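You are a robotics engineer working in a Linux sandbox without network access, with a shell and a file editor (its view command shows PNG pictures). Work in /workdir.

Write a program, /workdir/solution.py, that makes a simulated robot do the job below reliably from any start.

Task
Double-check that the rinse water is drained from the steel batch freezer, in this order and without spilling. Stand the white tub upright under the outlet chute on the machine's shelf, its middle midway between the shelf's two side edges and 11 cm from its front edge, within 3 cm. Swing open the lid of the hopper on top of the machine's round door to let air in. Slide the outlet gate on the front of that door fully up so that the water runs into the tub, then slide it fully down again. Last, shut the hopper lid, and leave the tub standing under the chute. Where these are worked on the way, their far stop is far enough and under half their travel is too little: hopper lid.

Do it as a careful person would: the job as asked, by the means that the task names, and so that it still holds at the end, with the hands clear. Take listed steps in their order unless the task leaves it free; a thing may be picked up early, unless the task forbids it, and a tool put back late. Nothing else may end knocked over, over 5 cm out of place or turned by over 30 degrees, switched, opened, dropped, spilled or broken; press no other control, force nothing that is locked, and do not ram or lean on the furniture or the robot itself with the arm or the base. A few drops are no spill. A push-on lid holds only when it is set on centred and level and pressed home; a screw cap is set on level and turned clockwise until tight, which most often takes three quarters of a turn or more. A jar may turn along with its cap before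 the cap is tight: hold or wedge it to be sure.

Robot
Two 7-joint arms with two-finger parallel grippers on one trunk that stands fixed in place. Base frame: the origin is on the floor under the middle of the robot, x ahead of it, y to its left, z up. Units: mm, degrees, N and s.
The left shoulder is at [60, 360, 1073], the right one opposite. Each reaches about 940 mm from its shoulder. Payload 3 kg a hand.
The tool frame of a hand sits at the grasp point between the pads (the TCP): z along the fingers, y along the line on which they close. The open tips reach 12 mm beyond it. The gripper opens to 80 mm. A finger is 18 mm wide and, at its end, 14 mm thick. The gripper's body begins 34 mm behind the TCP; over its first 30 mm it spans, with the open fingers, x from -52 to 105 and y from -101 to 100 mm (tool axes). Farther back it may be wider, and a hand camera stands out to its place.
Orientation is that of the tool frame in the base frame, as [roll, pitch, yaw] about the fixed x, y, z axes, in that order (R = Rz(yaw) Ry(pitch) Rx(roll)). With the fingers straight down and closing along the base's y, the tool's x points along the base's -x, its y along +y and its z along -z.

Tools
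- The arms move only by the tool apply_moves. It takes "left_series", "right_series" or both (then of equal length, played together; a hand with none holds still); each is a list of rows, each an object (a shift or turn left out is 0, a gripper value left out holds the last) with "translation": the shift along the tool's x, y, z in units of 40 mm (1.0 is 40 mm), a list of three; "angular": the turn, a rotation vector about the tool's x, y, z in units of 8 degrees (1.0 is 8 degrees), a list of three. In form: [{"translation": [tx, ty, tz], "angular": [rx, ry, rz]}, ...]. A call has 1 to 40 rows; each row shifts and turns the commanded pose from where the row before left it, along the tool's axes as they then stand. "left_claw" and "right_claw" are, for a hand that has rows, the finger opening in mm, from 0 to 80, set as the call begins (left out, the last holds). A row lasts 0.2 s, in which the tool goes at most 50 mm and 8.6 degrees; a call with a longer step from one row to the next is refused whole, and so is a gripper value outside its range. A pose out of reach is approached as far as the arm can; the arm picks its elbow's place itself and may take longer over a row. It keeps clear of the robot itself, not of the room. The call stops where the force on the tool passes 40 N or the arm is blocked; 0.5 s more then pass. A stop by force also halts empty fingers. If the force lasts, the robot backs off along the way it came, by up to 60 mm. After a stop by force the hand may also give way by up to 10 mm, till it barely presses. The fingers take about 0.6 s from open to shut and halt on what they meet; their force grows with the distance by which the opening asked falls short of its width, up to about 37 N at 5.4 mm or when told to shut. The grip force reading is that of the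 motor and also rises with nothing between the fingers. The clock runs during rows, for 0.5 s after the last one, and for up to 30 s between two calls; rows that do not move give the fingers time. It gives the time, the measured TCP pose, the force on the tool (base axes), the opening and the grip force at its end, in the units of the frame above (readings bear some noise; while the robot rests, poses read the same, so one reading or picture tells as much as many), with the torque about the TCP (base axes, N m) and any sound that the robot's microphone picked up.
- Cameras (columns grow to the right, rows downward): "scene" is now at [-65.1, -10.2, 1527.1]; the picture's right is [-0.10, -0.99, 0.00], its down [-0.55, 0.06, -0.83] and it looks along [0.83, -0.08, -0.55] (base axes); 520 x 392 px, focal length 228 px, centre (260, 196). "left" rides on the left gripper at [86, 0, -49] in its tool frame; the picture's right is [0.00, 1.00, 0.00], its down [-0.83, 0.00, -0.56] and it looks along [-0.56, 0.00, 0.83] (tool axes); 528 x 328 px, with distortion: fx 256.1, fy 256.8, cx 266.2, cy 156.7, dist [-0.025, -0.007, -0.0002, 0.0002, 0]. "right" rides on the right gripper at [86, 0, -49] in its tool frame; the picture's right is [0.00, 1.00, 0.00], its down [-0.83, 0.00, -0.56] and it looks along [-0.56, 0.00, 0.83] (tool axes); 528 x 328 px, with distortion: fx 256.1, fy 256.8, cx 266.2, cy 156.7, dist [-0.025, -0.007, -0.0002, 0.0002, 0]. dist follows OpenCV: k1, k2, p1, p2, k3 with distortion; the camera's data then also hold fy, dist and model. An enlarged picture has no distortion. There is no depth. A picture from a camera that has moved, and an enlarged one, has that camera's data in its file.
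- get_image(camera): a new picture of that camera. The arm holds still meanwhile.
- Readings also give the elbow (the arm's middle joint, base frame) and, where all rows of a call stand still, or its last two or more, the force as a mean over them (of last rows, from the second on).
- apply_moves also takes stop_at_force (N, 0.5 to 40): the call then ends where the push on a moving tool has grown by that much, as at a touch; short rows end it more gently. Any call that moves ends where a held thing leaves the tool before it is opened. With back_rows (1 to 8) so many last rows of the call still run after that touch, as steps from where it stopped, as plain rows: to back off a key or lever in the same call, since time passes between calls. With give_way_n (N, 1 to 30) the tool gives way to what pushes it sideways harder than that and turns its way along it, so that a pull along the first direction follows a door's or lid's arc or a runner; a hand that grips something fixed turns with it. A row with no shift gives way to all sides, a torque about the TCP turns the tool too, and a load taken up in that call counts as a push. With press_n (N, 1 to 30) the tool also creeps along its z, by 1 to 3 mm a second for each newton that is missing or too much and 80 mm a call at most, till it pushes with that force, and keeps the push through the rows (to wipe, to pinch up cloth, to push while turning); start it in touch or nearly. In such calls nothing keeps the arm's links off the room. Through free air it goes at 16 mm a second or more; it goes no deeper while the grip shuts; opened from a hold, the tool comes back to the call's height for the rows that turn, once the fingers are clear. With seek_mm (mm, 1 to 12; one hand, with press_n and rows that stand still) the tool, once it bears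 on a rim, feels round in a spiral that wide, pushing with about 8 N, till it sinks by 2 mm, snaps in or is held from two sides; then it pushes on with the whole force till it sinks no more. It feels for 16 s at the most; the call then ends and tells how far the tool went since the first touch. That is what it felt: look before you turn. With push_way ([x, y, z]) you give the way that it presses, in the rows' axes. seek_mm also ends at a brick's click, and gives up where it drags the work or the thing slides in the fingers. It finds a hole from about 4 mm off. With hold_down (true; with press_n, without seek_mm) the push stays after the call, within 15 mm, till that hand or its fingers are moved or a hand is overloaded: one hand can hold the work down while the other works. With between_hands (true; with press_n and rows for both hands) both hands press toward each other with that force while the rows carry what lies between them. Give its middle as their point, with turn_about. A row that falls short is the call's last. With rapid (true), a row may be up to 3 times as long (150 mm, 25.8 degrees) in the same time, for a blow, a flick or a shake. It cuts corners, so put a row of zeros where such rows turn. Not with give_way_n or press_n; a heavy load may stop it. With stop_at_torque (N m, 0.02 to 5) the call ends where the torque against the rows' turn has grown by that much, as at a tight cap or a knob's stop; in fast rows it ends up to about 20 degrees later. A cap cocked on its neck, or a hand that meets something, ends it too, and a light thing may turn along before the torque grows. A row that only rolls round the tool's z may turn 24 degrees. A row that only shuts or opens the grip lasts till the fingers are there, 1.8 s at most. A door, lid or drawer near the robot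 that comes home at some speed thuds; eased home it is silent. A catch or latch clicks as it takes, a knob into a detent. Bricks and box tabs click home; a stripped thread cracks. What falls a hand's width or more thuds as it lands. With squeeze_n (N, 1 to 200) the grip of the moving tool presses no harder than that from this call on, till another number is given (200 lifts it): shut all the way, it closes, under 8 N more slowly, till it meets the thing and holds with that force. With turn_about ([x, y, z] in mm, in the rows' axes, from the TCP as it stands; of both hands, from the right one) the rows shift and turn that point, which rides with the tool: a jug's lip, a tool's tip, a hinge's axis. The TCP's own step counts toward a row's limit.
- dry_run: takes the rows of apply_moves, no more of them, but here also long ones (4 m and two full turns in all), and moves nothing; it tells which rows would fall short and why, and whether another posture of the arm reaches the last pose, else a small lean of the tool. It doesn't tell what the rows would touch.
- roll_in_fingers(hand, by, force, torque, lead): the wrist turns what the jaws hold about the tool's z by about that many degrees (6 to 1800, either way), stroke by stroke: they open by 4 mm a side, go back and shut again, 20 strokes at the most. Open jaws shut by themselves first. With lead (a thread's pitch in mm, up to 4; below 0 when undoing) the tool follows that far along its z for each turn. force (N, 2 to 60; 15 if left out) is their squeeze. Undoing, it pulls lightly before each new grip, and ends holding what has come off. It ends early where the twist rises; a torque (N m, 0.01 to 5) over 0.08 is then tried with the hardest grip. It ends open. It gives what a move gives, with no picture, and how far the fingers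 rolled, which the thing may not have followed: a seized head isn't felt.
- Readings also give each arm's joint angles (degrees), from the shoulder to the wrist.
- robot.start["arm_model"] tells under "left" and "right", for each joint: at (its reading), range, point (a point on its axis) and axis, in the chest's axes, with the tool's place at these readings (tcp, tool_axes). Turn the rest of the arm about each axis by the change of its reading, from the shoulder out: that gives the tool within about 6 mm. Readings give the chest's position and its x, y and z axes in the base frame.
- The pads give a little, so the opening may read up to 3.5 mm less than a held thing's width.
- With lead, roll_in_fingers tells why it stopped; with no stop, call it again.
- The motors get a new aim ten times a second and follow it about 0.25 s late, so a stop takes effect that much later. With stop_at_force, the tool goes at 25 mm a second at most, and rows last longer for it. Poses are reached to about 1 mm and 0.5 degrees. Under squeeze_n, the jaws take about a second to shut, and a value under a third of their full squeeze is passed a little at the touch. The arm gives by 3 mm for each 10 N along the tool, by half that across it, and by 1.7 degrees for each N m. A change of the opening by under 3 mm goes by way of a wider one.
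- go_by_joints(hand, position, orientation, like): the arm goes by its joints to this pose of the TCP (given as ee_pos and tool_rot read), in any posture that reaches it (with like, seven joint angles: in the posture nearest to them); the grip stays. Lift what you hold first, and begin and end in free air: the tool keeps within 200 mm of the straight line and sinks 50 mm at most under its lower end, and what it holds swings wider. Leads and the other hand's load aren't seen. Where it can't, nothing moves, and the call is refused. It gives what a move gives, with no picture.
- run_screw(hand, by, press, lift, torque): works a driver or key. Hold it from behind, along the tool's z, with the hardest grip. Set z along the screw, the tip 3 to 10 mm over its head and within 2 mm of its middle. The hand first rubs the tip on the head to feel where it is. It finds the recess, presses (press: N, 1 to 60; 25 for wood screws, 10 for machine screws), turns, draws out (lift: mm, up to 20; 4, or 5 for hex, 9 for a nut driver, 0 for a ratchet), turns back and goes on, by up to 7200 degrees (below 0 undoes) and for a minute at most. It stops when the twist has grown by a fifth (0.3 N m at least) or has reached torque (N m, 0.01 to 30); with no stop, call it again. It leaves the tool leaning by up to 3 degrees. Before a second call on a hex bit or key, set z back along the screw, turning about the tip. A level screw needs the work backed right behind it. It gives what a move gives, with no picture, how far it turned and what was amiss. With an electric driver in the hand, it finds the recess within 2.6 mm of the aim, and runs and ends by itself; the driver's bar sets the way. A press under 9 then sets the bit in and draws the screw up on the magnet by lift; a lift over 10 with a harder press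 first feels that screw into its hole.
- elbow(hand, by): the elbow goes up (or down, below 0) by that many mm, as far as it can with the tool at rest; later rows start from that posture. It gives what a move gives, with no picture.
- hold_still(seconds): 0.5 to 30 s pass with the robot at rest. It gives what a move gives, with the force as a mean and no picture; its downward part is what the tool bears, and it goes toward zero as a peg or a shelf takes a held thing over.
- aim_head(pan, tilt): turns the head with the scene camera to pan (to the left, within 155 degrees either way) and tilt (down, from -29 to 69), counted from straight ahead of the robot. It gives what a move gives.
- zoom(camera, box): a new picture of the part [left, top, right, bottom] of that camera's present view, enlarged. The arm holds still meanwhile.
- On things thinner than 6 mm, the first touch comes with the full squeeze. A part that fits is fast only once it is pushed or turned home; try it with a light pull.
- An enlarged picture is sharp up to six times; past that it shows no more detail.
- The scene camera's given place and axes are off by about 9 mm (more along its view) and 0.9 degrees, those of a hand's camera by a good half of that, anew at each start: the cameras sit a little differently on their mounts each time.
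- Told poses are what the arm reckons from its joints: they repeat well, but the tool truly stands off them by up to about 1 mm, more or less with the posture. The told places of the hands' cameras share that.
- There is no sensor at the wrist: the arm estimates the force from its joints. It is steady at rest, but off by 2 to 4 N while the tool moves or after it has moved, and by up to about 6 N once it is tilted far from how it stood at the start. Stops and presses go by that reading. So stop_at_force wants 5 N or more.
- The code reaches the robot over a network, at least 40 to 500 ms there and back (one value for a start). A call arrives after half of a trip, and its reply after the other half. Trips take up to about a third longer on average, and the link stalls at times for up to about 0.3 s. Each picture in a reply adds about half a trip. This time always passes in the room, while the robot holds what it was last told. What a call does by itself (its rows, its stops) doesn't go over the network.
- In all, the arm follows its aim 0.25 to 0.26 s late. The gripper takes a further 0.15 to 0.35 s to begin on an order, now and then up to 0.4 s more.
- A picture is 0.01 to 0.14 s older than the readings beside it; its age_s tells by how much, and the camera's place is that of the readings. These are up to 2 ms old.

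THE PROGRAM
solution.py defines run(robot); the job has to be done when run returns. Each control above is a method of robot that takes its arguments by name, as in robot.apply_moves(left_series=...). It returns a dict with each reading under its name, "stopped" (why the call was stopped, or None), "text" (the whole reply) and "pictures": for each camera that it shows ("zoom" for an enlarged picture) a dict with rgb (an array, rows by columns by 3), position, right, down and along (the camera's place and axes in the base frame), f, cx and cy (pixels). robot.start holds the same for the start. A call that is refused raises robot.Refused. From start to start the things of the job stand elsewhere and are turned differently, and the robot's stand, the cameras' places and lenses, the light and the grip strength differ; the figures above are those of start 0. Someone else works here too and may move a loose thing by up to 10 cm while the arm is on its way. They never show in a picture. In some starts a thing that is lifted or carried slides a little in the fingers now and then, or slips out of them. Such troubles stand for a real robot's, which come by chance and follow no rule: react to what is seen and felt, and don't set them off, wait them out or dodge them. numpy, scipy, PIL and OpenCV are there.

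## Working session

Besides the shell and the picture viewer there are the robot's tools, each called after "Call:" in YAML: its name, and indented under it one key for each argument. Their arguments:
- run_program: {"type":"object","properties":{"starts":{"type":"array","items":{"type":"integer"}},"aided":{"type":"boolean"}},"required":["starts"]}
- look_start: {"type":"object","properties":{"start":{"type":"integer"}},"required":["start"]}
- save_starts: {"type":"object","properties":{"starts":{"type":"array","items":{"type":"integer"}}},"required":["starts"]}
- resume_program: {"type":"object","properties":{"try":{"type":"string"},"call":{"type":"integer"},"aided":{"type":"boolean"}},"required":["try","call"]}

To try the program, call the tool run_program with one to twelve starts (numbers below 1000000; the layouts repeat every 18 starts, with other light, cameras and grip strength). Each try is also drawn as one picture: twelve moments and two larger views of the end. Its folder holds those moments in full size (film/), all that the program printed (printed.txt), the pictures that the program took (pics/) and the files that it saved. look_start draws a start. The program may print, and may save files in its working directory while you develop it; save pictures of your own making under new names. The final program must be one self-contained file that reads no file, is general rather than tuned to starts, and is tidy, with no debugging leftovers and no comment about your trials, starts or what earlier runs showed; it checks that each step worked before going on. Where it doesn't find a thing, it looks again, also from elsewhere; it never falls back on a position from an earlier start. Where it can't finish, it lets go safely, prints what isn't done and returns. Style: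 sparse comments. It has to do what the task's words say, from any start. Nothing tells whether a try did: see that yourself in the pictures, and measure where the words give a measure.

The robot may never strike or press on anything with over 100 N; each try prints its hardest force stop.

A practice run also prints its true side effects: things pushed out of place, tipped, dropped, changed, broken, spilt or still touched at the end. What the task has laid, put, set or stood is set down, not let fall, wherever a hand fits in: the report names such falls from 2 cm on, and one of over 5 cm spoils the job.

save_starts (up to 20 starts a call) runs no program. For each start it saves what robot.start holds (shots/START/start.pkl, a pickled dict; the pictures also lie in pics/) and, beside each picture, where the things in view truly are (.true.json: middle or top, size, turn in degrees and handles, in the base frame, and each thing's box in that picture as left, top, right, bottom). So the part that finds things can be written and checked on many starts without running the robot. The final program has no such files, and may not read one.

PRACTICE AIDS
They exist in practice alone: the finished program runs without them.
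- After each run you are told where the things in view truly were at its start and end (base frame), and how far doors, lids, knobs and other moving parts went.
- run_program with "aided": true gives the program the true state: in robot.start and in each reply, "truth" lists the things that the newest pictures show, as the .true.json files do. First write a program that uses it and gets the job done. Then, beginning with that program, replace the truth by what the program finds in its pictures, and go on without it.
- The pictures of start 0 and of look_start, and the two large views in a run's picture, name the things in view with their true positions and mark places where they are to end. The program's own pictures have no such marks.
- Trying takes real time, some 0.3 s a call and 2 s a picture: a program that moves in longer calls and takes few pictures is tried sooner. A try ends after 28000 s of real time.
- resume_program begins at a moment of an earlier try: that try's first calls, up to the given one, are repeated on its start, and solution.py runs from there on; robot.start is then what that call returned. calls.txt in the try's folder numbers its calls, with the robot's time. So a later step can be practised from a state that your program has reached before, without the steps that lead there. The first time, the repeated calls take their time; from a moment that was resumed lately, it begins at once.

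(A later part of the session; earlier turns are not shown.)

Call:
run_program:
  starts: [180,181,182,183,184,185,186,187,188]
  aided: false

```text
start 180: the program ran to its end; ended at 232 s after 129 calls; force stops 0; side effects: none; picture: runs/036_start180/film.png
truly, at the start (base frame, mm): short white ice cream tub middle [561.0, 83.0, 638.0], turned 39.0 degrees; batch freezer shelf top [589.0, -2.0, 530.0], turned -45.0 degrees; hopper lid middle [641.0, 50.0, 1340.0], turned to -0.0 degrees (shut 0.0, open 102.0); outlet gate middle [635.0, 43.0, 1074.0], slid to -0.0 (shut 0.0, open 62.0); upper left door latch middle [608.0, 189.0, 1229.0], turned to -0.0 degrees (shut 0.0, open 110.0); blue pack of wipes middle [678.0, 391.0, 1439.0], turned -35.0 degrees; model ice cream cone middle [704.0, 264.0, 1450.0], turned -45.0 degrees
truly, at the end (base frame, mm): short white ice cream tub middle [557.0, -35.0, 638.0], turned 45.0 degrees; batch freezer shelf top [589.0, -2.0, 530.0], turned -45.0 degrees; hopper lid middle [641.0, 50.0, 1340.0], turned to -0.0 degrees (shut 0.0, open 102.0); outlet gate middle [634.0, 43.0, 1074.0], slid to -0.0 (shut 0.0, open 62.0); upper left door latch middle [608.0, 189.0, 1229.0], turned to -0.0 degrees (shut 0.0, open 110.0); blue pack of wipes middle [678.0, 391.0, 1439.0], turned -35.0 degrees; model ice cream cone middle [704.0, 264.0, 1450.0], turned -45.0 degrees
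truly, parts that move: hopper lid turns from 0 (shut) to 102 (open) degrees: -0 at the start, -0 to 102 on the way, -0 at the end; outlet gate slides from 0 (shut) to 62 (open) mm: -0 at the start, -0 to 62 on the way, -0 at the end; upper left door latch turns from 0 (shut) to 110 (open) degrees: -0 at the start, -0 to -0 on the way, -0 at the end; barrel door turns from 0 (shut) to 100 (open) degrees: 0 at the start, 0 to 0.3 on the way, 0.1 at the end; cold key slides from 0 (shut) to 2 (open) mm: -0 at the start, -0 to -0 on the way, -0 at the end; faster key slides from 0 (shut) to 2 (open) mm: -0 at the start, -0 to -0 on the way, -0 at the end; green start key slides from 0 (shut) to 2 (open) mm: -0 at the start, -0 to -0 on the way, -0 at the end; temperature key slides from 0 (shut) to 2 (open) mm: -0 at the start, -0 to -0 on the way, -0 at the end
Done: the water is drained into the tub; gate and lid are shut.

start 181: the program ran to its end; ended at 230 s after 124 calls; force stops 0; side effects: none; picture: runs/036_start181/film.png
truly, at the start (base frame, mm): short white ice cream tub middle [622.0, 54.0, 638.0], turned -161.0 degrees; batch freezer shelf top [624.0, -37.0, 530.0], turned -45.0 degrees; hopper lid middle [677.0, 15.0, 1340.0], turned to -0.0 degrees (shut 0.0, open 102.0); outlet gate middle [670.0, 8.0, 1074.0], slid to -0.0 (shut 0.0, open 62.0); blue pack of wipes middle [699.0, 291.0, 1439.0], turned -35.0 degrees; upper left door latch middle [643.0, 154.0, 1229.0], turned to -0.0 degrees (shut 0.0, open 110.0); model ice cream cone middle [724.0, 164.0, 1450.0], turned -45.0 degrees; lower left door latch middle [643.0, 154.0, 985.0], turned to -0.0 degrees (shut 0.0, open 110.0)
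truly, at the end (base frame, mm): short white ice cream tub middle [591.0, -68.0, 638.0], turned -154.0 degrees; batch freezer shelf top [624.0, -37.0, 530.0], turned -45.0 degrees; hopper lid middle [677.0, 15.0, 1340.0], turned to -0.0 degrees (shut 0.0, open 102.0); outlet gate middle [670.0, 8.0, 1074.0], slid to 0.0 (shut 0.0, open 62.0); blue pack of wipes middle [699.0, 291.0, 1439.0], turned -35.0 degrees; upper left door latch middle [643.0, 154.0, 1229.0], turned to -0.0 degrees (shut 0.0, open 110.0); model ice cream cone middle [724.0, 164.0, 1450.0], turned -45.0 degrees; lower left door latch middle [643.0, 154.0, 985.0], turned to -0.0 degrees (shut 0.0, open 110.0)
truly, parts that move: hopper lid turns from 0 (shut) to 102 (open) degrees: -0 at the start, -0 to 102 on the way, -0 at the end; outlet gate slides from 0 (shut) to 62 (open) mm: -0 at the start, -0 to 62 on the way, 0 at the end; upper left door latch turns from 0 (shut) to 110 (open) degrees: -0 at the start, -0 to -0 on the way, -0 at the end; lower left door latch turns from 0 (shut) to 110 (open) degrees: -0 at the start, -0 to -0 on the way, -0 at the end; barrel door turns from 0 (shut) to 100 (open) degrees: 0 at the start, 0 to 0.1 on the way, 0 at the end; cold key slides from 0 (shut) to 2 (open) mm: -0 at the start, -0 to -0 on the way, -0 at the end; faster key slides from 0 (shut) to 2 (open) mm: -0 at the start, -0 to -0 on the way, -0 at the end; green start key slides from 0 (shut) to 2 (open) mm: -0 at the start, -0 to -0 on the way, -0 at the end
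Done: the water is drained into the tub; gate and lid are shut.

start 182: the program ran to its end; ended at 227 s after 127 calls; force stops 0; side effects: none; picture: runs/036_start182/film.png
truly, at the start (base frame, mm): short white ice cream tub middle [606.0, 66.0, 638.0], turned 5.0 degrees; hopper lid middle [641.0, 50.0, 1340.0], turned to -0.0 degrees (shut 0.0, open 102.0); outlet gate middle [635.0, 43.0, 1074.0], slid to -0.0 (shut 0.0, open 62.0); upper left door latch middle [608.0, 189.0, 1229.0], turned to -0.0 degrees (shut 0.0, open 110.0); blue pack of wipes middle [666.0, 324.0, 1439.0], turned -35.0 degrees; model ice cream cone middle [692.0, 197.0, 1450.0], turned -45.0 degrees
truly, at the end (base frame, mm): short white ice cream tub middle [547.0, -38.0, 638.0], turned 9.0 degrees; batch freezer shelf top [589.0, -2.0, 530.0], turned -45.0 degrees; hopper lid middle [641.0, 50.0, 1340.0], turned to -0.0 degrees (shut 0.0, open 102.0); outlet gate middle [635.0, 43.0, 1074.0], slid to -0.0 (shut 0.0, open 62.0); upper left door latch middle [608.0, 189.0, 1229.0], turned to -0.0 degrees (shut 0.0, open 110.0); blue pack of wipes middle [666.0, 324.0, 1439.0], turned -35.0 degrees; model ice cream cone middle [692.0, 197.0, 1450.0], turned -45.0 degrees
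truly, parts that move: hopper lid turns from 0 (shut) to 102 (open) degrees: -0 at the start, -0 to 102 on the way, -0 at the end; outlet gate slides from 0 (shut) to 62 (open) mm: -0 at the start, -0 to 62 on the way, -0 at the end; upper left door latch turns from 0 (shut) to 110 (open) degrees: -0 at the start, -0 to -0 on the way, -0 at the end; barrel door turns from 0 (shut) to 100 (open) degrees: 0 at the start, 0 to 0.1 on the way, 0.1 at the end; cold key slides from 0 (shut) to 2 (open) mm: -0 at the start, -0 to -0 on the way, -0 at the end; faster key slides from 0 (shut) to 2 (open) mm: -0 at the start, -0 to -0 on the way, -0 at the end; green start key slides from 0 (shut) to 2 (open) mm: -0 at the start, -0 to -0 on the way, -0 at the end; temperature key slides from 0 (shut) to 2 (open) mm: -0 at the start, -0 to -0 on the way, -0 at the end
Done: the water is drained into the tub; gate and lid are shut.

start 183: the program ran to its end; ended at 224 s after 125 calls; force stops 0; side effects: none; picture: runs/036_start183/film.png
truly, at the start (base frame, mm): short white ice cream tub middle [682.0, -30.0, 638.0], turned -20.0 degrees; batch freezer shelf top [695.0, -108.0, 530.0], turned -45.0 degrees; hopper lid middle [748.0, -56.0, 1340.0], turned to -0.0 degrees (shut 0.0, open 102.0); outlet gate middle [741.0, -63.0, 1074.0], slid to -0.0 (shut 0.0, open 62.0); blue pack of wipes middle [783.0, 207.0, 1439.0], turned -35.0 degrees; upper left door latch middle [714.0, 83.0, 1229.0], turned to -0.0 degrees (shut 0.0, open 110.0)
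truly, at the end (base frame, mm): short white ice cream tub middle [662.0, -143.0, 638.0], turned -22.0 degrees; batch freezer shelf top [695.0, -108.0, 530.0], turned -45.0 degrees; hopper lid middle [748.0, -56.0, 1340.0], turned to -0.0 degrees (shut 0.0, open 102.0); outlet gate middle [741.0, -63.0, 1074.0], slid to -0.0 (shut 0.0, open 62.0); blue pack of wipes middle [783.0, 207.0, 1439.0], turned -35.0 degrees; upper left door latch middle [714.0, 83.0, 1229.0], turned to -0.0 degrees (shut 0.0, open 110.0)
truly, parts that move: hopper lid turns from 0 (shut) to 102 (open) degrees: -0 at the start, -0 to 102 on the way, -0 at the end; outlet gate slides from 0 (shut) to 62 (open) mm: -0 at the start, -0 to 62 on the way, -0 at the end; upper left door latch turns from 0 (shut) to 110 (open) degrees: -0 at the start, -0 to -0 on the way, -0 at the end; barrel door turns from 0 (shut) to 100 (open) degrees: 0 at the start, 0 to 0.4 on the way, 0 at the end; cold key slides from 0 (shut) to 2 (open) mm: -0 at the start, -0 to -0 on the way, -0 at the end; faster key slides from 0 (shut) to 2 (open) mm: -0 at the start, -0 to -0 on the way, -0 at the end; green start key slides from 0 (shut) to 2 (open) mm: -0 at the start, -0 to -0 on the way, -0 at the end; temperature key slides from 0 (shut) to 2 (open) mm: -0 at the start, -0 to -0 on the way, -0 at the end
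Done: the water is drained into the tub; gate and lid are shut.

start 184: the program ran to its end; ended at 250 s after 122 calls; force stops 0; side effects: none; picture: runs/036_start184/film.png
truly, at the start (base frame, mm): short white ice cream tub middle [571.0, 62.0, 638.0], turned -104.0 degrees; batch freezer shelf top [589.0, -2.0, 530.0], turned -45.0 degrees; hopper lid middle [641.0, 50.0, 1340.0], turned to -0.0 degrees (shut 0.0, open 102.0); outlet gate middle [635.0, 43.0, 1074.0], slid to -0.0 (shut 0.0, open 62.0); upper left door latch middle [608.0, 189.0, 1229.0], turned to -0.0 degrees (shut 0.0, open 110.0); blue pack of wipes middle [655.0, 335.0, 1439.0], turned -35.0 degrees; model ice cream cone middle [680.0, 208.0, 1450.0], turned -45.0 degrees
truly, at the end (base frame, mm): short white ice cream tub middle [551.0, -39.0, 638.0], turned -96.0 degrees; batch freezer shelf top [589.0, -2.0, 530.0], turned -45.0 degrees; hopper lid middle [641.0, 50.0, 1340.0], turned to -0.0 degrees (shut 0.0, open 102.0); outlet gate middle [634.0, 43.0, 1074.0], slid to -0.0 (shut 0.0, open 62.0); upper left door latch middle [608.0, 189.0, 1229.0], turned to -0.0 degrees (shut 0.0, open 110.0); blue pack of wipes middle [655.0, 335.0, 1439.0], turned -35.0 degrees; model ice cream cone middle [680.0, 208.0, 1450.0], turned -45.0 degrees
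truly, parts that move: hopper lid turns from 0 (shut) to 102 (open) degrees: -0 at the start, -0 to 102 on the way, -0 at the end; outlet gate slides from 0 (shut) to 62 (open) mm: -0 at the start, -0 to 62 on the way, -0 at the end; upper left door latch turns from 0 (shut) to 110 (open) degrees: -0 at the start, -0 to -0 on the way, -0 at the end; barrel door turns from 0 (shut) to 100 (open) degrees: 0 at the start, 0 to 0.3 on the way, 0.2 at the end; cold key slides from 0 (shut) to 2 (open) mm: -0 at the start, -0 to -0 on the way, -0 at the end; faster key slides from 0 (shut) to 2 (open) mm: -0 at the start, -0 to -0 on the way, -0 at the end; green start key slides from 0 (shut) to 2 (open) mm: -0 at the start, -0 to -0 on the way, -0 at the end; temperature key slides from 0 (shut) to 2 (open) mm: -0 at the start, -0 to -0 on the way, -0 at the end
Done: the water is drained into the tub; gate and lid are shut.

start 185: the program ran to its end; ended at 231 s after 121 calls; force stops 0; side effects: none; picture: runs/036_start185/film.png
truly, at the start (base frame, mm): short white ice cream tub middle [624.0, 11.0, 638.0], turned 55.0 degrees; batch freezer shelf top [624.0, -37.0, 530.0], turned -45.0 degrees; hopper lid middle [677.0, 15.0, 1340.0], turned to -0.0 degrees (shut 0.0, open 102.0); outlet gate middle [670.0, 8.0, 1074.0], slid to -0.0 (shut 0.0, open 62.0); blue pack of wipes middle [692.0, 334.0, 1439.0], turned -35.0 degrees; upper left door latch middle [643.0, 154.0, 1229.0], turned to -0.0 degrees (shut 0.0, open 110.0); model ice cream cone middle [717.0, 206.0, 1450.0], turned -45.0 degrees; upper right door latch middle [815.0, -19.0, 1229.0], turned to 0.0 degrees (shut 0.0, open 110.0); lower left door latch middle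 [643.0, 154.0, 985.0], turned to -0.0 degrees (shut 0.0, open 110.0)
truly, at the end (base frame, mm): short white ice cream tub middle [591.0, -71.0, 638.0], turned 57.0 degrees; batch freezer shelf top [624.0, -37.0, 530.0], turned -45.0 degrees; hopper lid middle [677.0, 15.0, 1340.0], turned to -0.0 degrees (shut 0.0, open 102.0); outlet gate middle [670.0, 8.0, 1074.0], slid to -0.0 (shut 0.0, open 62.0); blue pack of wipes middle [692.0, 334.0, 1439.0], turned -35.0 degrees; upper left door latch middle [643.0, 154.0, 1229.0], turned to -0.0 degrees (shut 0.0, open 110.0); model ice cream cone middle [717.0, 206.0, 1450.0], turned -45.0 degrees; lower left door latch middle [643.0, 154.0, 985.0], turned to -0.0 degrees (shut 0.0, open 110.0)
truly, parts that move: hopper lid turns from 0 (shut) to 102 (open) degrees: -0 at the start, -0 to 102 on the way, -0 at the end; outlet gate slides from 0 (shut) to 62 (open) mm: -0 at the start, -0 to 62 on the way, -0 at the end; upper left door latch turns from 0 (shut) to 110 (open) degrees: -0 at the start, -0 to -0 on the way, -0 at the end; upper right door latch turns from 0 (shut) to 110 (open) degrees: 0 at the start, 0 to 0 on the way, 0 at the end; lower left door latch turns from 0 (shut) to 110 (open) degrees: -0 at the start, -0 to -0 on the way, -0 at the end; barrel door turns from 0 (shut) to 100 (open) degrees: 0 at the start, 0 to 0.5 on the way, 0.1 at the end; cold key slides from 0 (shut) to 2 (open) mm: -0 at the start, -0 to -0 on the way, -0 at the end; faster key slides from 0 (shut) to 2 (open) mm: -0 at the start, -0 to -0 on the way, -0 at the end
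Done: the water is drained into the tub; gate and lid are shut.

start 186: the program ran to its end; ended at 243 s after 123 calls; force stops 0; side effects: none; picture: runs/036_start186/film.png
truly, at the start (base frame, mm): short white ice cream tub middle [600.0, 25.0, 638.0], turned 96.0 degrees; batch freezer shelf top [624.0, -37.0, 530.0], turned -45.0 degrees; hopper lid middle [677.0, 15.0, 1340.0], turned to -0.0 degrees (shut 0.0, open 102.0); outlet gate middle [670.0, 8.0, 1074.0], slid to -0.0 (shut 0.0, open 62.0); blue pack of wipes middle [691.0, 333.0, 1439.0], turned -35.0 degrees; upper left door latch middle [643.0, 154.0, 1229.0], turned to -0.0 degrees (shut 0.0, open 110.0); model ice cream cone middle [716.0, 206.0, 1450.0], turned -45.0 degrees; upper right door latch middle [815.0, -19.0, 1229.0], turned to 0.0 degrees (shut 0.0, open 110.0); lower left door latch middle [643.0, 154.0, 985.0], turned to -0.0 degrees (shut 0.0, open 110.0)
truly, at the end (base frame, mm): short white ice cream tub middle [593.0, -69.0, 638.0], turned 103.0 degrees; batch freezer shelf top [624.0, -37.0, 530.0], turned -45.0 degrees; hopper lid middle [677.0, 15.0, 1340.0], turned to -0.0 degrees (shut 0.0, open 102.0); outlet gate middle [670.0, 8.0, 1074.0], slid to 0.1 (shut 0.0, open 62.0); blue pack of wipes middle [691.0, 333.0, 1439.0], turned -35.0 degrees; upper left door latch middle [643.0, 154.0, 1229.0], turned to -0.0 degrees (shut 0.0, open 110.0); model ice cream cone middle [716.0, 206.0, 1450.0], turned -45.0 degrees; lower left door latch middle [643.0, 154.0, 985.0], turned to -0.0 degrees (shut 0.0, open 110.0)
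truly, parts that move: hopper lid turns from 0 (shut) to 102 (open) degrees: -0 at the start, -0 to 102 on the way, -0 at the end; outlet gate slides from 0 (shut) to 62 (open) mm: -0 at the start, -0 to 62 on the way, 0.1 at the end; upper left door latch turns from 0 (shut) to 110 (open) degrees: -0 at the start, -0 to -0 on the way, -0 at the end; upper right door latch turns from 0 (shut) to 110 (open) degrees: 0 at the start, 0 to 0 on the way, 0 at the end; lower left door latch turns from 0 (shut) to 110 (open) degrees: -0 at the start, -0 to -0 on the way, -0 at the end; barrel door turns from 0 (shut) to 100 (open) degrees: 0 at the start, 0 to 0 on the way, 0 at the end; cold key slides from 0 (shut) to 2 (open) mm: -0 at the start, -0 to -0 on the way, -0 at the end; faster key slides from 0 (shut) to 2 (open) mm: -0 at the start, -0 to -0 on the way, -0 at the end
Done: the water is drained into the tub; gate and lid are shut.

start 187: the program ran to its end; ended at 231 s after 122 calls; force stops 0; side effects: none; picture: runs/036_start187/film.png
truly, at the start (base frame, mm): short white ice cream tub middle [651.0, -59.0, 638.0], turned 116.0 degrees; hopper lid middle [677.0, -56.0, 1340.0], turned to -0.0 degrees (shut 0.0, open 102.0); outlet gate middle [670.0, -63.0, 1074.0], slid to -0.0 (shut 0.0, open 62.0); blue pack of wipes middle [694.0, 266.0, 1439.0], turned -35.0 degrees; upper left door latch middle [643.0, 83.0, 1229.0], turned to -0.0 degrees (shut 0.0, open 110.0); upper right door latch middle [815.0, -89.0, 1229.0], turned to 0.0 degrees (shut 0.0, open 110.0); model ice cream cone middle [720.0, 139.0, 1450.0], turned -45.0 degrees; barrel door middle [728.0, -12.0, 1098.0], turned to 0.0 degrees (shut 0.0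, open 100.0)
truly, at the end (base frame, mm): short white ice cream tub middle [589.0, -143.0, 638.0], turned 116.0 degrees; batch freezer shelf top [624.0, -108.0, 530.0], turned -45.0 degrees; hopper lid middle [677.0, -56.0, 1340.0], turned to -0.0 degrees (shut 0.0, open 102.0); outlet gate middle [670.0, -63.0, 1074.0], slid to -0.0 (shut 0.0, open 62.0); blue pack of wipes middle [694.0, 266.0, 1439.0], turned -35.0 degrees; upper left door latch middle [643.0, 83.0, 1229.0], turned to -0.0 degrees (shut 0.0, open 110.0); model ice cream cone middle [720.0, 139.0, 1450.0], turned -45.0 degrees
truly, parts that move: hopper lid turns from 0 (shut) to 102 (open) degrees: -0 at the start, -0 to 102 on the way, -0 at the end; outlet gate slides from 0 (shut) to 62 (open) mm: -0 at the start, -0 to 62 on the way, -0 at the end; upper left door latch turns from 0 (shut) to 110 (open) degrees: -0 at the start, -0 to -0 on the way, -0 at the end; upper right door latch turns from 0 (shut) to 110 (open) degrees: 0 at the start, 0 to 0 on the way, 0 at the end; barrel door turns from 0 (shut) to 100 (open) degrees: 0 at the start, 0 to 0.2 on the way, 0.2 at the end; cold key slides from 0 (shut) to 2 (open) mm: -0 at the start, -0 to -0 on the way, -0 at the end; faster key slides from 0 (shut) to 2 (open) mm: -0 at the start, -0 to -0 on the way, -0 at the end; green start key slides from 0 (shut) to 2 (open) mm: -0 at the start, -0 to -0 on the way, -0 at the end
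Done: the water is drained into the tub; gate and lid are shut.

start 188: the program ran to its end; ended at 247 s after 123 calls; force stops 0; side effects: none; picture: runs/036_start188/film.png
truly, at the start (base frame, mm): short white ice cream tub middle [624.0, -31.0, 638.0], turned -61.0 degrees; batch freezer shelf top [624.0, -108.0, 530.0], turned -45.0 degrees; hopper lid middle [677.0, -56.0, 1340.0], turned to -0.0 degrees (shut 0.0, open 102.0); outlet gate middle [670.0, -63.0, 1074.0], slid to -0.0 (shut 0.0, open 62.0); blue pack of wipes middle [697.0, 268.0, 1439.0], turned -35.0 degrees; upper left door latch middle [643.0, 83.0, 1229.0], turned to -0.0 degrees (shut 0.0, open 110.0); upper right door latch middle [815.0, -89.0, 1229.0], turned to 0.0 degrees (shut 0.0, open 110.0); model ice cream cone middle [722.0, 141.0, 1450.0], turned -45.0 degrees; barrel door middle [728.0, -12.0, 1098.0], turned to 0.0 degrees (shut 0.0, open 100.0)
truly, at the end (base frame, mm): short white ice cream tub middle [595.0, -136.0, 638.0], turned -55.0 degrees; batch freezer shelf top [624.0, -108.0, 530.0], turned -45.0 degrees; hopper lid middle [677.0, -56.0, 1340.0], turned to -0.0 degrees (shut 0.0, open 102.0); outlet gate middle [670.0, -63.0, 1074.0], slid to -0.0 (shut 0.0, open 62.0); blue pack of wipes middle [697.0, 268.0, 1439.0], turned -35.0 degrees; upper left door latch middle [643.0, 83.0, 1229.0], turned to -0.0 degrees (shut 0.0, open 110.0); model ice cream cone middle [722.0, 141.0, 1450.0], turned -45.0 degrees
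truly, parts that move: hopper lid turns from 0 (shut) to 102 (open) degrees: -0 at the start, -0 to 102 on the way, -0 at the end; outlet gate slides from 0 (shut) to 62 (open) mm: -0 at the start, -0 to 62 on the way, -0 at the end; upper left door latch turns from 0 (shut) to 110 (open) degrees: -0 at the start, -0 to -0 on the way, -0 at the end; upper right door latch turns from 0 (shut) to 110 (open) degrees: 0 at the start, 0 to 0 on the way, 0 at the end; barrel door turns from 0 (shut) to 100 (open) degrees: 0 at the start, 0 to 0.4 on the way, 0.2 at the end; cold key slides from 0 (shut) to 2 (open) mm: -0 at the start, -0 to -0 on the way, -0 at the end; faster key slides from 0 (shut) to 2 (open) mm: -0 at the start, -0 to -0 on the way, -0 at the end; green start key slides from 0 (shut) to 2 (open) mm: -0 at the start, -0 to -0 on the way, -0 at the end
Done: the water is drained into the tub; gate and lid are shut.
```

Call:
run_program:
  starts: [189,190,191,192,193,194,195,196,197]
  aided: false

```text
start 189: the program ran to its end; ended at 224 s after 126 calls; force stops 0; side effects: none; picture: runs/037_start189/film.png
truly, at the start (base frame, mm): short white ice cream tub middle [615.0, 48.0, 638.0], turned 107.0 degrees; batch freezer shelf top [624.0, -37.0, 530.0], turned -45.0 degrees; hopper lid middle [677.0, 15.0, 1340.0], turned to -0.0 degrees (shut 0.0, open 102.0); outlet gate middle [670.0, 8.0, 1074.0], slid to -0.0 (shut 0.0, open 62.0); green start key middle [597.0, 244.0, 1282.0], slid to -0.0 (shut 0.0, open 2.0); upper left door latch middle [643.0, 154.0, 1229.0], turned to -0.0 degrees (shut 0.0, open 110.0); blue pack of wipes middle [716.0, 274.0, 1439.0], turned -35.0 degrees; model ice cream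 cone middle [742.0, 146.0, 1450.0], turned -45.0 degrees; upper right door latch middle [815.0, -19.0, 1229.0], turned to 0.0 degrees (shut 0.0, open 110.0); lower left door latch middle [643.0, 154.0, 985.0], turned to -0.0 degrees (shut 0.0, open 110.0)
truly, at the end (base frame, mm): short white ice cream tub middle [585.0, -71.0, 638.0], turned 112.0 degrees; batch freezer shelf top [624.0, -37.0, 530.0], turned -45.0 degrees; hopper lid middle [677.0, 15.0, 1340.0], turned to -0.0 degrees (shut 0.0, open 102.0); outlet gate middle [670.0, 8.0, 1074.0], slid to 0.0 (shut 0.0, open 62.0); green start key middle [597.0, 244.0, 1282.0], slid to -0.0 (shut 0.0, open 2.0); upper left door latch middle [643.0, 154.0, 1229.0], turned to -0.0 degrees (shut 0.0, open 110.0); blue pack of wipes middle [716.0, 274.0, 1439.0], turned -35.0 degrees; model ice cream cone middle [742.0, 146.0, 1450.0], turned -45.0 degrees; lower left door latch middle [643.0, 154.0, 985.0], turned to -0.0 degrees (shut 0.0, open 110.0)
truly, parts that move: hopper lid turns from 0 (shut) to 102 (open) degrees: -0 at the start, -0 to 102 on the way, -0 at the end; outlet gate slides from 0 (shut) to 62 (open) mm: -0 at the start, -0 to 62 on the way, 0 at the end; green start key slides from 0 (shut) to 2 (open) mm: -0 at the start, -0 to -0 on the way, -0 at the end; upper left door latch turns from 0 (shut) to 110 (open) degrees: -0 at the start, -0 to -0 on the way, -0 at the end; upper right door latch turns from 0 (shut) to 110 (open) degrees: 0 at the start, 0 to 0 on the way, 0 at the end; lower left door latch turns from 0 (shut) to 110 (open) degrees: -0 at the start, -0 to -0 on the way, -0 at the end; barrel door turns from 0 (shut) to 100 (open) degrees: 0 at the start, 0 to 0.3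 on the way, -0 at the end; cold key slides from 0 (shut) to 2 (open) mm: -0 at the start, -0 to -0 on the way, -0 at the end
Done: the water is drained into the tub; gate and lid are shut.

start 190: the program ran to its end; ended at 275 s after 143 calls; force stops 0; side effects: none; picture: runs/037_start190/film.png
truly, at the start (base frame, mm): short white ice cream tub middle [648.0, 48.0, 638.0], turned -163.0 degrees; batch freezer shelf top [660.0, -2.0, 530.0], turned -45.0 degrees; hopper lid middle [712.0, 50.0, 1340.0], turned to -0.0 degrees (shut 0.0, open 102.0); outlet gate middle [705.0, 43.0, 1074.0], slid to -0.0 (shut 0.0, open 62.0); upper left door latch middle [679.0, 189.0, 1229.0], turned to -0.0 degrees (shut 0.0, open 110.0); blue pack of wipes middle [739.0, 322.0, 1439.0], turned -35.0 degrees; model ice cream cone middle [764.0, 194.0, 1450.0], turned -45.0 degrees; lower left door latch middle [679.0, 189.0, 985.0], turned to -0.0 degrees (shut 0.0, open 110.0)
truly, at the end (base frame, mm): short white ice cream tub middle [626.0, -34.0, 638.0], turned -158.0 degrees; batch freezer shelf top [660.0, -2.0, 530.0], turned -45.0 degrees; hopper lid middle [712.0, 50.0, 1340.0], turned to -0.0 degrees (shut 0.0, open 102.0); outlet gate middle [705.0, 43.0, 1074.0], slid to -0.0 (shut 0.0, open 62.0); upper left door latch middle [679.0, 189.0, 1229.0], turned to -0.0 degrees (shut 0.0, open 110.0); blue pack of wipes middle [739.0, 322.0, 1439.0], turned -35.0 degrees
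truly, parts that move: hopper lid turns from 0 (shut) to 102 (open) degrees: -0 at the start, -0 to 102 on the way, -0 at the end; outlet gate slides from 0 (shut) to 62 (open) mm: -0 at the start, -0 to 62 on the way, -0 at the end; upper left door latch turns from 0 (shut) to 110 (open) degrees: -0 at the start, -0 to -0 on the way, -0 at the end; lower left door latch turns from 0 (shut) to 110 (open) degrees: -0 at the start, -0 to -0 on the way, -0 at the end; barrel door turns from 0 (shut) to 100 (open) degrees: 0 at the start, 0 to 0.7 on the way, 0 at the end; cold key slides from 0 (shut) to 2 (open) mm: -0 at the start, -0 to -0 on the way, -0 at the end; faster key slides from 0 (shut) to 2 (open) mm: -0 at the start, -0 to -0 on the way, -0 at the end; green start key slides from 0 (shut) to 2 (open) mm: -0 at the start, -0 to -0 on the way, -0 at the end
Done: the water is drained into the tub; gate and lid are shut.

start 191: the program ran to its end; ended at 231 s after 121 calls; force stops 0; side effects: none; picture: runs/037_start191/film.png
truly, at the start (base frame, mm): short white ice cream tub middle [669.0, -48.0, 638.0], turned 115.0 degrees; hopper lid middle [689.0, -68.0, 1340.0], turned to -0.0 degrees (shut 0.0, open 102.0); outlet gate middle [679.0, -68.0, 1074.0], slid to -0.0 (shut 0.0, open 62.0); upper right door latch middle [763.0, -190.0, 1229.0], turned to 0.0 degrees (shut 0.0, open 110.0); upper left door latch middle [763.0, 54.0, 1229.0], turned to -0.0 degrees (shut 0.0, open 110.0); barrel door middle [756.0, -73.0, 1098.0], turned to 0.0 degrees (shut 0.0, open 100.0); lower right door latch middle [763.0, -190.0, 985.0], turned to 0.0 degrees (shut 0.0, open 110.0); blue pack of wipes middle [900.0, 97.0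, 1439.0], turned -80.0 degrees
truly, at the end (base frame, mm): short white ice cream tub middle [577.0, -68.0, 638.0], turned 119.0 degrees; batch freezer shelf top [615.0, -68.0, 530.0], turned -90.0 degrees; hopper lid middle [688.0, -69.0, 1340.0], turned to -0.0 degrees (shut 0.0, open 102.0); outlet gate middle [678.0, -69.0, 1074.0], slid to -0.0 (shut 0.0, open 62.0); upper left door latch middle [763.0, 54.0, 1229.0], turned to -0.0 degrees (shut 0.0, open 110.0); blue pack of wipes middle [900.0, 97.0, 1439.0], turned -80.0 degrees
truly, parts that move: hopper lid turns from 0 (shut) to 102 (open) degrees: -0 at the start, -0 to 102 on the way, -0 at the end; outlet gate slides from 0 (shut) to 62 (open) mm: -0 at the start, -0 to 62 on the way, -0 at the end; upper right door latch turns from 0 (shut) to 110 (open) degrees: 0 at the start, 0 to 0 on the way, 0 at the end; upper left door latch turns from 0 (shut) to 110 (open) degrees: -0 at the start, -0 to -0 on the way, -0 at the end; barrel door turns from 0 (shut) to 100 (open) degrees: 0 at the start, 0 to 0.4 on the way, 0.4 at the end; lower right door latch turns from 0 (shut) to 110 (open) degrees: 0 at the start, 0 to 0 on the way, 0 at the end; cold key slides from 0 (shut) to 2 (open) mm: -0 at the start, -0 to -0 on the way, -0 at the end; faster key slides from 0 (shut) to 2 (open) mm: -0 at the start, -0 to -0 on the way, -0 at the end
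Done: the water is drained into the tub; gate and lid are shut.

start 192: the program ran to its end; ended at 258 s after 142 calls; force stops 0; side effects: none; picture: runs/037_start192/film.png
truly, at the start (base frame, mm): short white ice cream tub middle [670.0, -36.0, 638.0], turned -71.0 degrees; hopper lid middle [712.0, -20.0, 1340.0], turned to -0.0 degrees (shut 0.0, open 102.0); outlet gate middle [705.0, -27.0, 1074.0], slid to -0.0 (shut 0.0, open 62.0); upper left door latch middle [679.0, 118.0, 1229.0], turned to -0.0 degrees (shut 0.0, open 110.0); blue pack of wipes middle [753.0, 237.0, 1439.0], turned -35.0 degrees; upper right door latch middle [851.0, -54.0, 1229.0], turned to 0.0 degrees (shut 0.0, open 110.0); model ice cream cone middle [779.0, 110.0, 1450.0], turned -45.0 degrees
truly, at the end (base frame, mm): short white ice cream tub middle [625.0, -108.0, 638.0], turned -64.0 degrees; batch freezer shelf top [660.0, -73.0, 530.0], turned -45.0 degrees; hopper lid middle [712.0, -22.0, 1340.0], turned to -0.0 degrees (shut 0.0, open 102.0); outlet gate middle [705.0, -29.0, 1074.0], slid to -0.0 (shut 0.0, open 62.0); upper left door latch middle [679.0, 118.0, 1229.0], turned to -0.0 degrees (shut 0.0, open 110.0); blue pack of wipes middle [753.0, 237.0, 1439.0], turned -35.0 degrees; model ice cream cone middle [779.0, 110.0, 1450.0], turned -45.0 degrees
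truly, parts that move: hopper lid turns from 0 (shut) to 102 (open) degrees: -0 at the start, -0 to 102 on the way, -0 at the end; outlet gate slides from 0 (shut) to 62 (open) mm: -0 at the start, -0 to 62 on the way, -0 at the end; upper left door latch turns from 0 (shut) to 110 (open) degrees: -0 at the start, -0 to -0 on the way, -0 at the end; upper right door latch turns from 0 (shut) to 110 (open) degrees: 0 at the start, 0 to 0 on the way, 0 at the end; barrel door turns from 0 (shut) to 100 (open) degrees: 0 at the start, 0 to 0.8 on the way, 0.5 at the end; cold key slides from 0 (shut) to 2 (open) mm: -0 at the start, -0 to -0 on the way, -0 at the end; faster key slides from 0 (shut) to 2 (open) mm: -0 at the start, -0 to -0 on the way, -0 at the end; green start key slides from 0 (shut) to 2 (open) mm: -0 at the start, -0 to -0 on the way, -0 at the end
Done: the water is drained into the tub; gate and lid are shut.

start 193: the program ran to its end; ended at 231 s after 126 calls; force stops 0; side effects: none; picture: runs/037_start193/film.png
truly, at the start (base frame, mm): short white ice cream tub middle [608.0, -4.0, 638.0], turned -83.0 degrees; batch freezer shelf top [589.0, -73.0, 530.0], turned -45.0 degrees; hopper lid middle [641.0, -20.0, 1340.0], turned to -0.0 degrees (shut 0.0, open 102.0); outlet gate middle [635.0, -27.0, 1074.0], slid to -0.0 (shut 0.0, open 62.0); blue pack of wipes middle [667.0, 309.0, 1439.0], turned -35.0 degrees; upper left door latch middle [608.0, 118.0, 1229.0], turned to -0.0 degrees (shut 0.0, open 110.0); model ice cream cone middle [692.0, 182.0, 1450.0], turned -45.0 degrees; upper right door latch middle [780.0, -54.0, 1229.0], turned to 0.0 degrees (shut 0.0, open 110.0); grey gelato pan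 middle [861.0, 369.0, 1453.0], turned -45.0 degrees; lower left door latch middle [608.0, 118.0, 985.0], turned to -0.0 degrees (shut 0.0, open 110.0); grey gelato pan middle [861.0, 369.0, 1466.0], turned -45.0 degrees; grey gelato pan middle [861.0, 369.0, 1480.0], turned -45.0 degrees; grey gelato pan middle [861.0, 369.0, 1493.0], turned -45.0 degrees; grey gelato pan middle [861.0, 369.0, 1507.0], turned -45.0 degrees
truly, at the end (base frame, mm): short white ice cream tub middle [554.0, -104.0, 638.0], turned -82.0 degrees; batch freezer shelf top [589.0, -73.0, 530.0], turned -45.0 degrees; hopper lid middle [641.0, -20.0, 1340.0], turned to -0.0 degrees (shut 0.0, open 102.0); outlet gate middle [635.0, -27.0, 1074.0], slid to -0.0 (shut 0.0, open 62.0); blue pack of wipes middle [667.0, 309.0, 1439.0], turned -35.0 degrees; upper left door latch middle [608.0, 118.0, 1229.0], turned to -0.0 degrees (shut 0.0, open 110.0); model ice cream cone middle [692.0, 182.0, 1450.0], turned -45.0 degrees; grey gelato pan middle [861.0, 369.0, 1453.0], turned -45.0 degrees; lower left door latch middle [608.0, 118.0, 985.0], turned to -0.0 degrees (shut 0.0, open 110.0); grey gelato pan middle [861.0, 369.0, 1466.0], turned -45.0 degrees; grey gelato pan middle [861.0, 369.0, 1480.0], turned -45.0 degrees; grey gelato pan middle [861.0, 369.0, 1493.0], turned -45.0 degrees; grey gelato pan middle [861.0, 369.0, 1507.0], turned -45.0 degrees
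truly, parts that move: hopper lid turns from 0 (shut) to 102 (open) degrees: -0 at the start, -0 to 102 on the way, -0 at the end; outlet gate slides from 0 (shut) to 62 (open) mm: -0 at the start, -0 to 62 on the way, -0 at the end; upper left door latch turns from 0 (shut) to 110 (open) degrees: -0 at the start, -0 to -0 on the way, -0 at the end; upper right door latch turns from 0 (shut) to 110 (open) degrees: 0 at the start, 0 to 0 on the way, 0 at the end; lower left door latch turns from 0 (shut) to 110 (open) degrees: -0 at the start, -0 to -0 on the way, -0 at the end; barrel door turns from 0 (shut) to 100 (open) degrees: 0 at the start, 0 to 0 on the way, -0 at the end; cold key slides from 0 (shut) to 2 (open) mm: -0 at the start, -0 to -0 on the way, -0 at the end; faster key slides from 0 (shut) to 2 (open) mm: -0 at the start, -0 to -0 on the way, -0 at the end
Done: the water is drained into the tub; gate and lid are shut.

start 194: the program ran to its end; ended at 223 s after 130 calls; force stops 0; side effects: none; picture: runs/037_start194/film.png
truly, at the start (base frame, mm): short white ice cream tub middle [651.0, 11.0, 638.0], turned 107.0 degrees; hopper lid middle [651.0, -40.0, 1340.0], turned to -0.0 degrees (shut 0.0, open 102.0); outlet gate middle [645.0, -34.0, 1074.0], slid to -0.0 (shut 0.0, open 62.0); upper right door latch middle [618.0, -179.0, 1229.0], turned to 0.0 degrees (shut 0.0, open 110.0)
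truly, at the end (base frame, mm): short white ice cream tub middle [563.0, 53.0, 638.0], turned 104.0 degrees; hopper lid middle [651.0, -40.0, 1340.0], turned to -0.0 degrees (shut 0.0, open 102.0); outlet gate middle [644.0, -34.0, 1074.0], slid to -0.0 (shut 0.0, open 62.0); upper right door latch middle [618.0, -179.0, 1229.0], turned to 0.0 degrees (shut 0.0, open 110.0)
truly, parts that move: hopper lid turns from 0 (shut) to 102 (open) degrees: -0 at the start, -0 to 102 on the way, -0 at the end; outlet gate slides from 0 (shut) to 62 (open) mm: -0 at the start, -0 to 62 on the way, -0 at the end; upper right door latch turns from 0 (shut) to 110 (open) degrees: 0 at the start, 0 to 0 on the way, 0 at the end; barrel door turns from 0 (shut) to 100 (open) degrees: 0 at the start, 0 to 0.2 on the way, 0 at the end; upper left door latch turns from 0 (shut) to 110 (open) degrees: -0 at the start, -0 to -0 on the way, -0 at the end; slower key slides from 0 (shut) to 2 (open) mm: -0 at the start, -0 to -0 on the way, -0 at the end; temperature key slides from 0 (shut) to 2 (open) mm: -0 at the start, -0 to -0 on the way, -0 at the end; faster key slides from 0 (shut) to 2 (open) mm: -0 at the start, -0 to -0 on the way, -0 at the end
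Done: the water is drained into the tub; gate and lid are shut.

start 195: the program ran to its end; ended at 249 s after 142 calls; force stops 0; side effects: none; picture: runs/037_start195/film.png
truly, at the start (base frame, mm): short white ice cream tub middle [585.0, 103.0, 638.0], turned -49.0 degrees; batch freezer shelf top [589.0, -2.0, 530.0], turned -45.0 degrees; hopper lid middle [641.0, 50.0, 1340.0], turned to -0.0 degrees (shut 0.0, open 102.0); outlet gate middle [635.0, 43.0, 1074.0], slid to -0.0 (shut 0.0, open 62.0); upper left door latch middle [608.0, 189.0, 1229.0], turned to -0.0 degrees (shut 0.0, open 110.0); blue pack of wipes middle [660.0, 330.0, 1439.0], turned -35.0 degrees; model ice cream cone middle [685.0, 203.0, 1450.0], turned -45.0 degrees
truly, at the end (base frame, mm): short white ice cream tub middle [556.0, -38.0, 638.0], turned -44.0 degrees; batch freezer shelf top [589.0, -2.0, 530.0], turned -45.0 degrees; hopper lid middle [641.0, 49.0, 1340.0], turned to -0.0 degrees (shut 0.0, open 102.0); outlet gate middle [634.0, 42.0, 1074.0], slid to -0.0 (shut 0.0, open 62.0); upper left door latch middle [608.0, 189.0, 1229.0], turned to -0.0 degrees (shut 0.0, open 110.0); blue pack of wipes middle [660.0, 330.0, 1439.0], turned -35.0 degrees; model ice cream cone middle [685.0, 203.0, 1450.0], turned -45.0 degrees
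truly, parts that move: hopper lid turns from 0 (shut) to 102 (open) degrees: -0 at the start, -0 to 102 on the way, -0 at the end; outlet gate slides from 0 (shut) to 62 (open) mm: -0 at the start, -0 to 62 on the way, -0 at the end; upper left door latch turns from 0 (shut) to 110 (open) degrees: -0 at the start, -0 to -0 on the way, -0 at the end; barrel door turns from 0 (shut) to 100 (open) degrees: 0 at the start, 0 to 0.7 on the way, 0.5 at the end; cold key slides from 0 (shut) to 2 (open) mm: -0 at the start, -0 to -0 on the way, -0 at the end; faster key slides from 0 (shut) to 2 (open) mm: -0 at the start, -0 to -0 on the way, -0 at the end; green start key slides from 0 (shut) to 2 (open) mm: -0 at the start, -0 to -0 on the way, -0 at the end; temperature key slides from 0 (shut) to 2 (open) mm: -0 at the start, -0 to -0 on the way, -0 at the end
Done: the water is drained into the tub; gate and lid are shut.

start 196: the program ran to its end; ended at 294 s after 144 calls; force stops 0; side effects: none; picture: runs/037_start196/film.png
truly, at the start (base frame, mm): short white ice cream tub middle [642.0, 31.0, 638.0], turned -40.0 degrees; batch freezer shelf top [624.0, -37.0, 530.0], turned -45.0 degrees; hopper lid middle [677.0, 15.0, 1340.0], turned to -0.0 degrees (shut 0.0, open 102.0); outlet gate middle [670.0, 8.0, 1074.0], slid to -0.0 (shut 0.0, open 62.0); upper left door latch middle [643.0, 154.0, 1229.0], turned to -0.0 degrees (shut 0.0, open 110.0); blue pack of wipes middle [711.0, 279.0, 1439.0], turned -35.0 degrees; model ice cream cone middle [737.0, 151.0, 1450.0], turned -45.0 degrees; upper right door latch middle [815.0, -19.0, 1229.0], turned to 0.0 degrees (shut 0.0, open 110.0); lower left door latch middle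 [643.0, 154.0, 985.0], turned to -0.0 degrees (shut 0.0, open 110.0)
truly, at the end (base frame, mm): short white ice cream tub middle [588.0, -73.0, 638.0], turned -35.0 degrees; batch freezer shelf top [624.0, -37.0, 530.0], turned -45.0 degrees; hopper lid middle [677.0, 15.0, 1340.0], turned to -0.0 degrees (shut 0.0, open 102.0); outlet gate middle [670.0, 8.0, 1074.0], slid to -0.0 (shut 0.0, open 62.0); upper left door latch middle [643.0, 154.0, 1229.0], turned to -0.0 degrees (shut 0.0, open 110.0); blue pack of wipes middle [711.0, 279.0, 1439.0], turned -35.0 degrees; model ice cream cone middle [737.0, 151.0, 1450.0], turned -45.0 degrees; lower left door latch middle [643.0, 154.0, 985.0], turned to -0.0 degrees (shut 0.0, open 110.0)
truly, parts that move: hopper lid turns from 0 (shut) to 102 (open) degrees: -0 at the start, -0 to 102 on the way, -0 at the end; outlet gate slides from 0 (shut) to 62 (open) mm: -0 at the start, -0 to 62 on the way, -0 at the end; upper left door latch turns from 0 (shut) to 110 (open) degrees: -0 at the start, -0 to -0 on the way, -0 at the end; upper right door latch turns from 0 (shut) to 110 (open) degrees: 0 at the start, 0 to 0 on the way, 0 at the end; lower left door latch turns from 0 (shut) to 110 (open) degrees: -0 at the start, -0 to -0 on the way, -0 at the end; barrel door turns from 0 (shut) to 100 (open) degrees: 0 at the start, 0 to 0.5 on the way, 0.1 at the end; cold key slides from 0 (shut) to 2 (open) mm: -0 at the start, -0 to -0 on the way, -0 at the end; faster key slides from 0 (shut) to 2 (open) mm: -0 at the start, -0 to -0 on the way, -0 at the end
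Done: the water is drained into the tub; gate and lid are shut.

start 197: the program ran to its end; ended at 216 s after 122 calls; force stops 0; side effects: none; picture: runs/037_start197/film.png
truly, at the start (base frame, mm): short white ice cream tub middle [588.0, -4.0, 638.0], turned 69.0 degrees; batch freezer shelf top [589.0, -73.0, 530.0], turned -45.0 degrees; hopper lid middle [641.0, -20.0, 1340.0], turned to -0.0 degrees (shut 0.0, open 102.0); outlet gate middle [635.0, -27.0, 1074.0], slid to -0.0 (shut 0.0, open 62.0); blue pack of wipes middle [679.0, 240.0, 1439.0], turned -35.0 degrees; upper left door latch middle [608.0, 118.0, 1229.0], turned to -0.0 degrees (shut 0.0, open 110.0); upper right door latch middle [780.0, -54.0, 1229.0], turned to 0.0 degrees (shut 0.0, open 110.0); model ice cream cone middle [704.0, 113.0, 1450.0], turned -45.0 degrees; lower left door latch middle [608.0, 118.0, 985.0], turned to -0.0 degrees (shut 0.0, open 110.0); grey gelato pan middle [873.0, 301.0, 1453.0], turned -45.0 degrees; grey gelato pan middle [873.0, 301.0, 1466.0], turned -45.0 degrees
truly, at the end (base frame, mm): short white ice cream tub middle [544.0, -111.0, 638.0], turned 67.0 degrees; batch freezer shelf top [589.0, -73.0, 530.0], turned -45.0 degrees; hopper lid middle [641.0, -21.0, 1340.0], turned to -0.0 degrees (shut 0.0, open 102.0); outlet gate middle [635.0, -28.0, 1074.0], slid to -0.0 (shut 0.0, open 62.0); blue pack of wipes middle [679.0, 240.0, 1439.0], turned -35.0 degrees; upper left door latch middle [608.0, 118.0, 1229.0], turned to -0.0 degrees (shut 0.0, open 110.0); model ice cream cone middle [704.0, 113.0, 1450.0], turned -45.0 degrees; lower left door latch middle [608.0, 118.0, 985.0], turned to -0.0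 degrees (shut 0.0, open 110.0); grey gelato pan middle [873.0, 301.0, 1453.0], turned -45.0 degrees; grey gelato pan middle [873.0, 301.0, 1466.0], turned -45.0 degrees
truly, parts that move: hopper lid turns from 0 (shut) to 102 (open) degrees: -0 at the start, -0 to 102 on the way, -0 at the end; outlet gate slides from 0 (shut) to 62 (open) mm: -0 at the start, -0 to 62 on the way, -0 at the end; upper left door latch turns from 0 (shut) to 110 (open) degrees: -0 at the start, -0 to -0 on the way, -0 at the end; upper right door latch turns from 0 (shut) to 110 (open) degrees: 0 at the start, 0 to 0 on the way, 0 at the end; lower left door latch turns from 0 (shut) to 110 (open) degrees: -0 at the start, -0 to -0 on the way, -0 at the end; barrel door turns from 0 (shut) to 100 (open) degrees: 0 at the start, 0 to 0.1 on the way, 0.1 at the end; cold key slides from 0 (shut) to 2 (open) mm: -0 at the start, -0 to -0 on the way, -0 at the end; faster key slides from 0 (shut) to 2 (open) mm: -0 at the start, -0 to -0 on the way, -0 at the end
Done: the water is drained into the tub; gate and lid are shut.
```

```bash
cd /workdir && wc -l solution.py && python3 -m py_compile solution.py && ls runs | tail -20 && ls runs/037_start194 && grep -n "open(\|truth\|imwrite\|\.save(" solution.py; cat runs/037_start194/printed.txt
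```

```text
776 solution.py
035_start136
035_start154
036_start180
036_start181
036_start182
036_start183
036_start184
036_start185
036_start186
036_start187
036_start188
037_start189
037_start190
037_start191
037_start192
037_start193
037_start194
037_start195
037_start196
037_start197
calls.txt
film
film.png
pics
printed.txt
solution.py
Done: the water is drained into the tub; gate and lid are shut.
```

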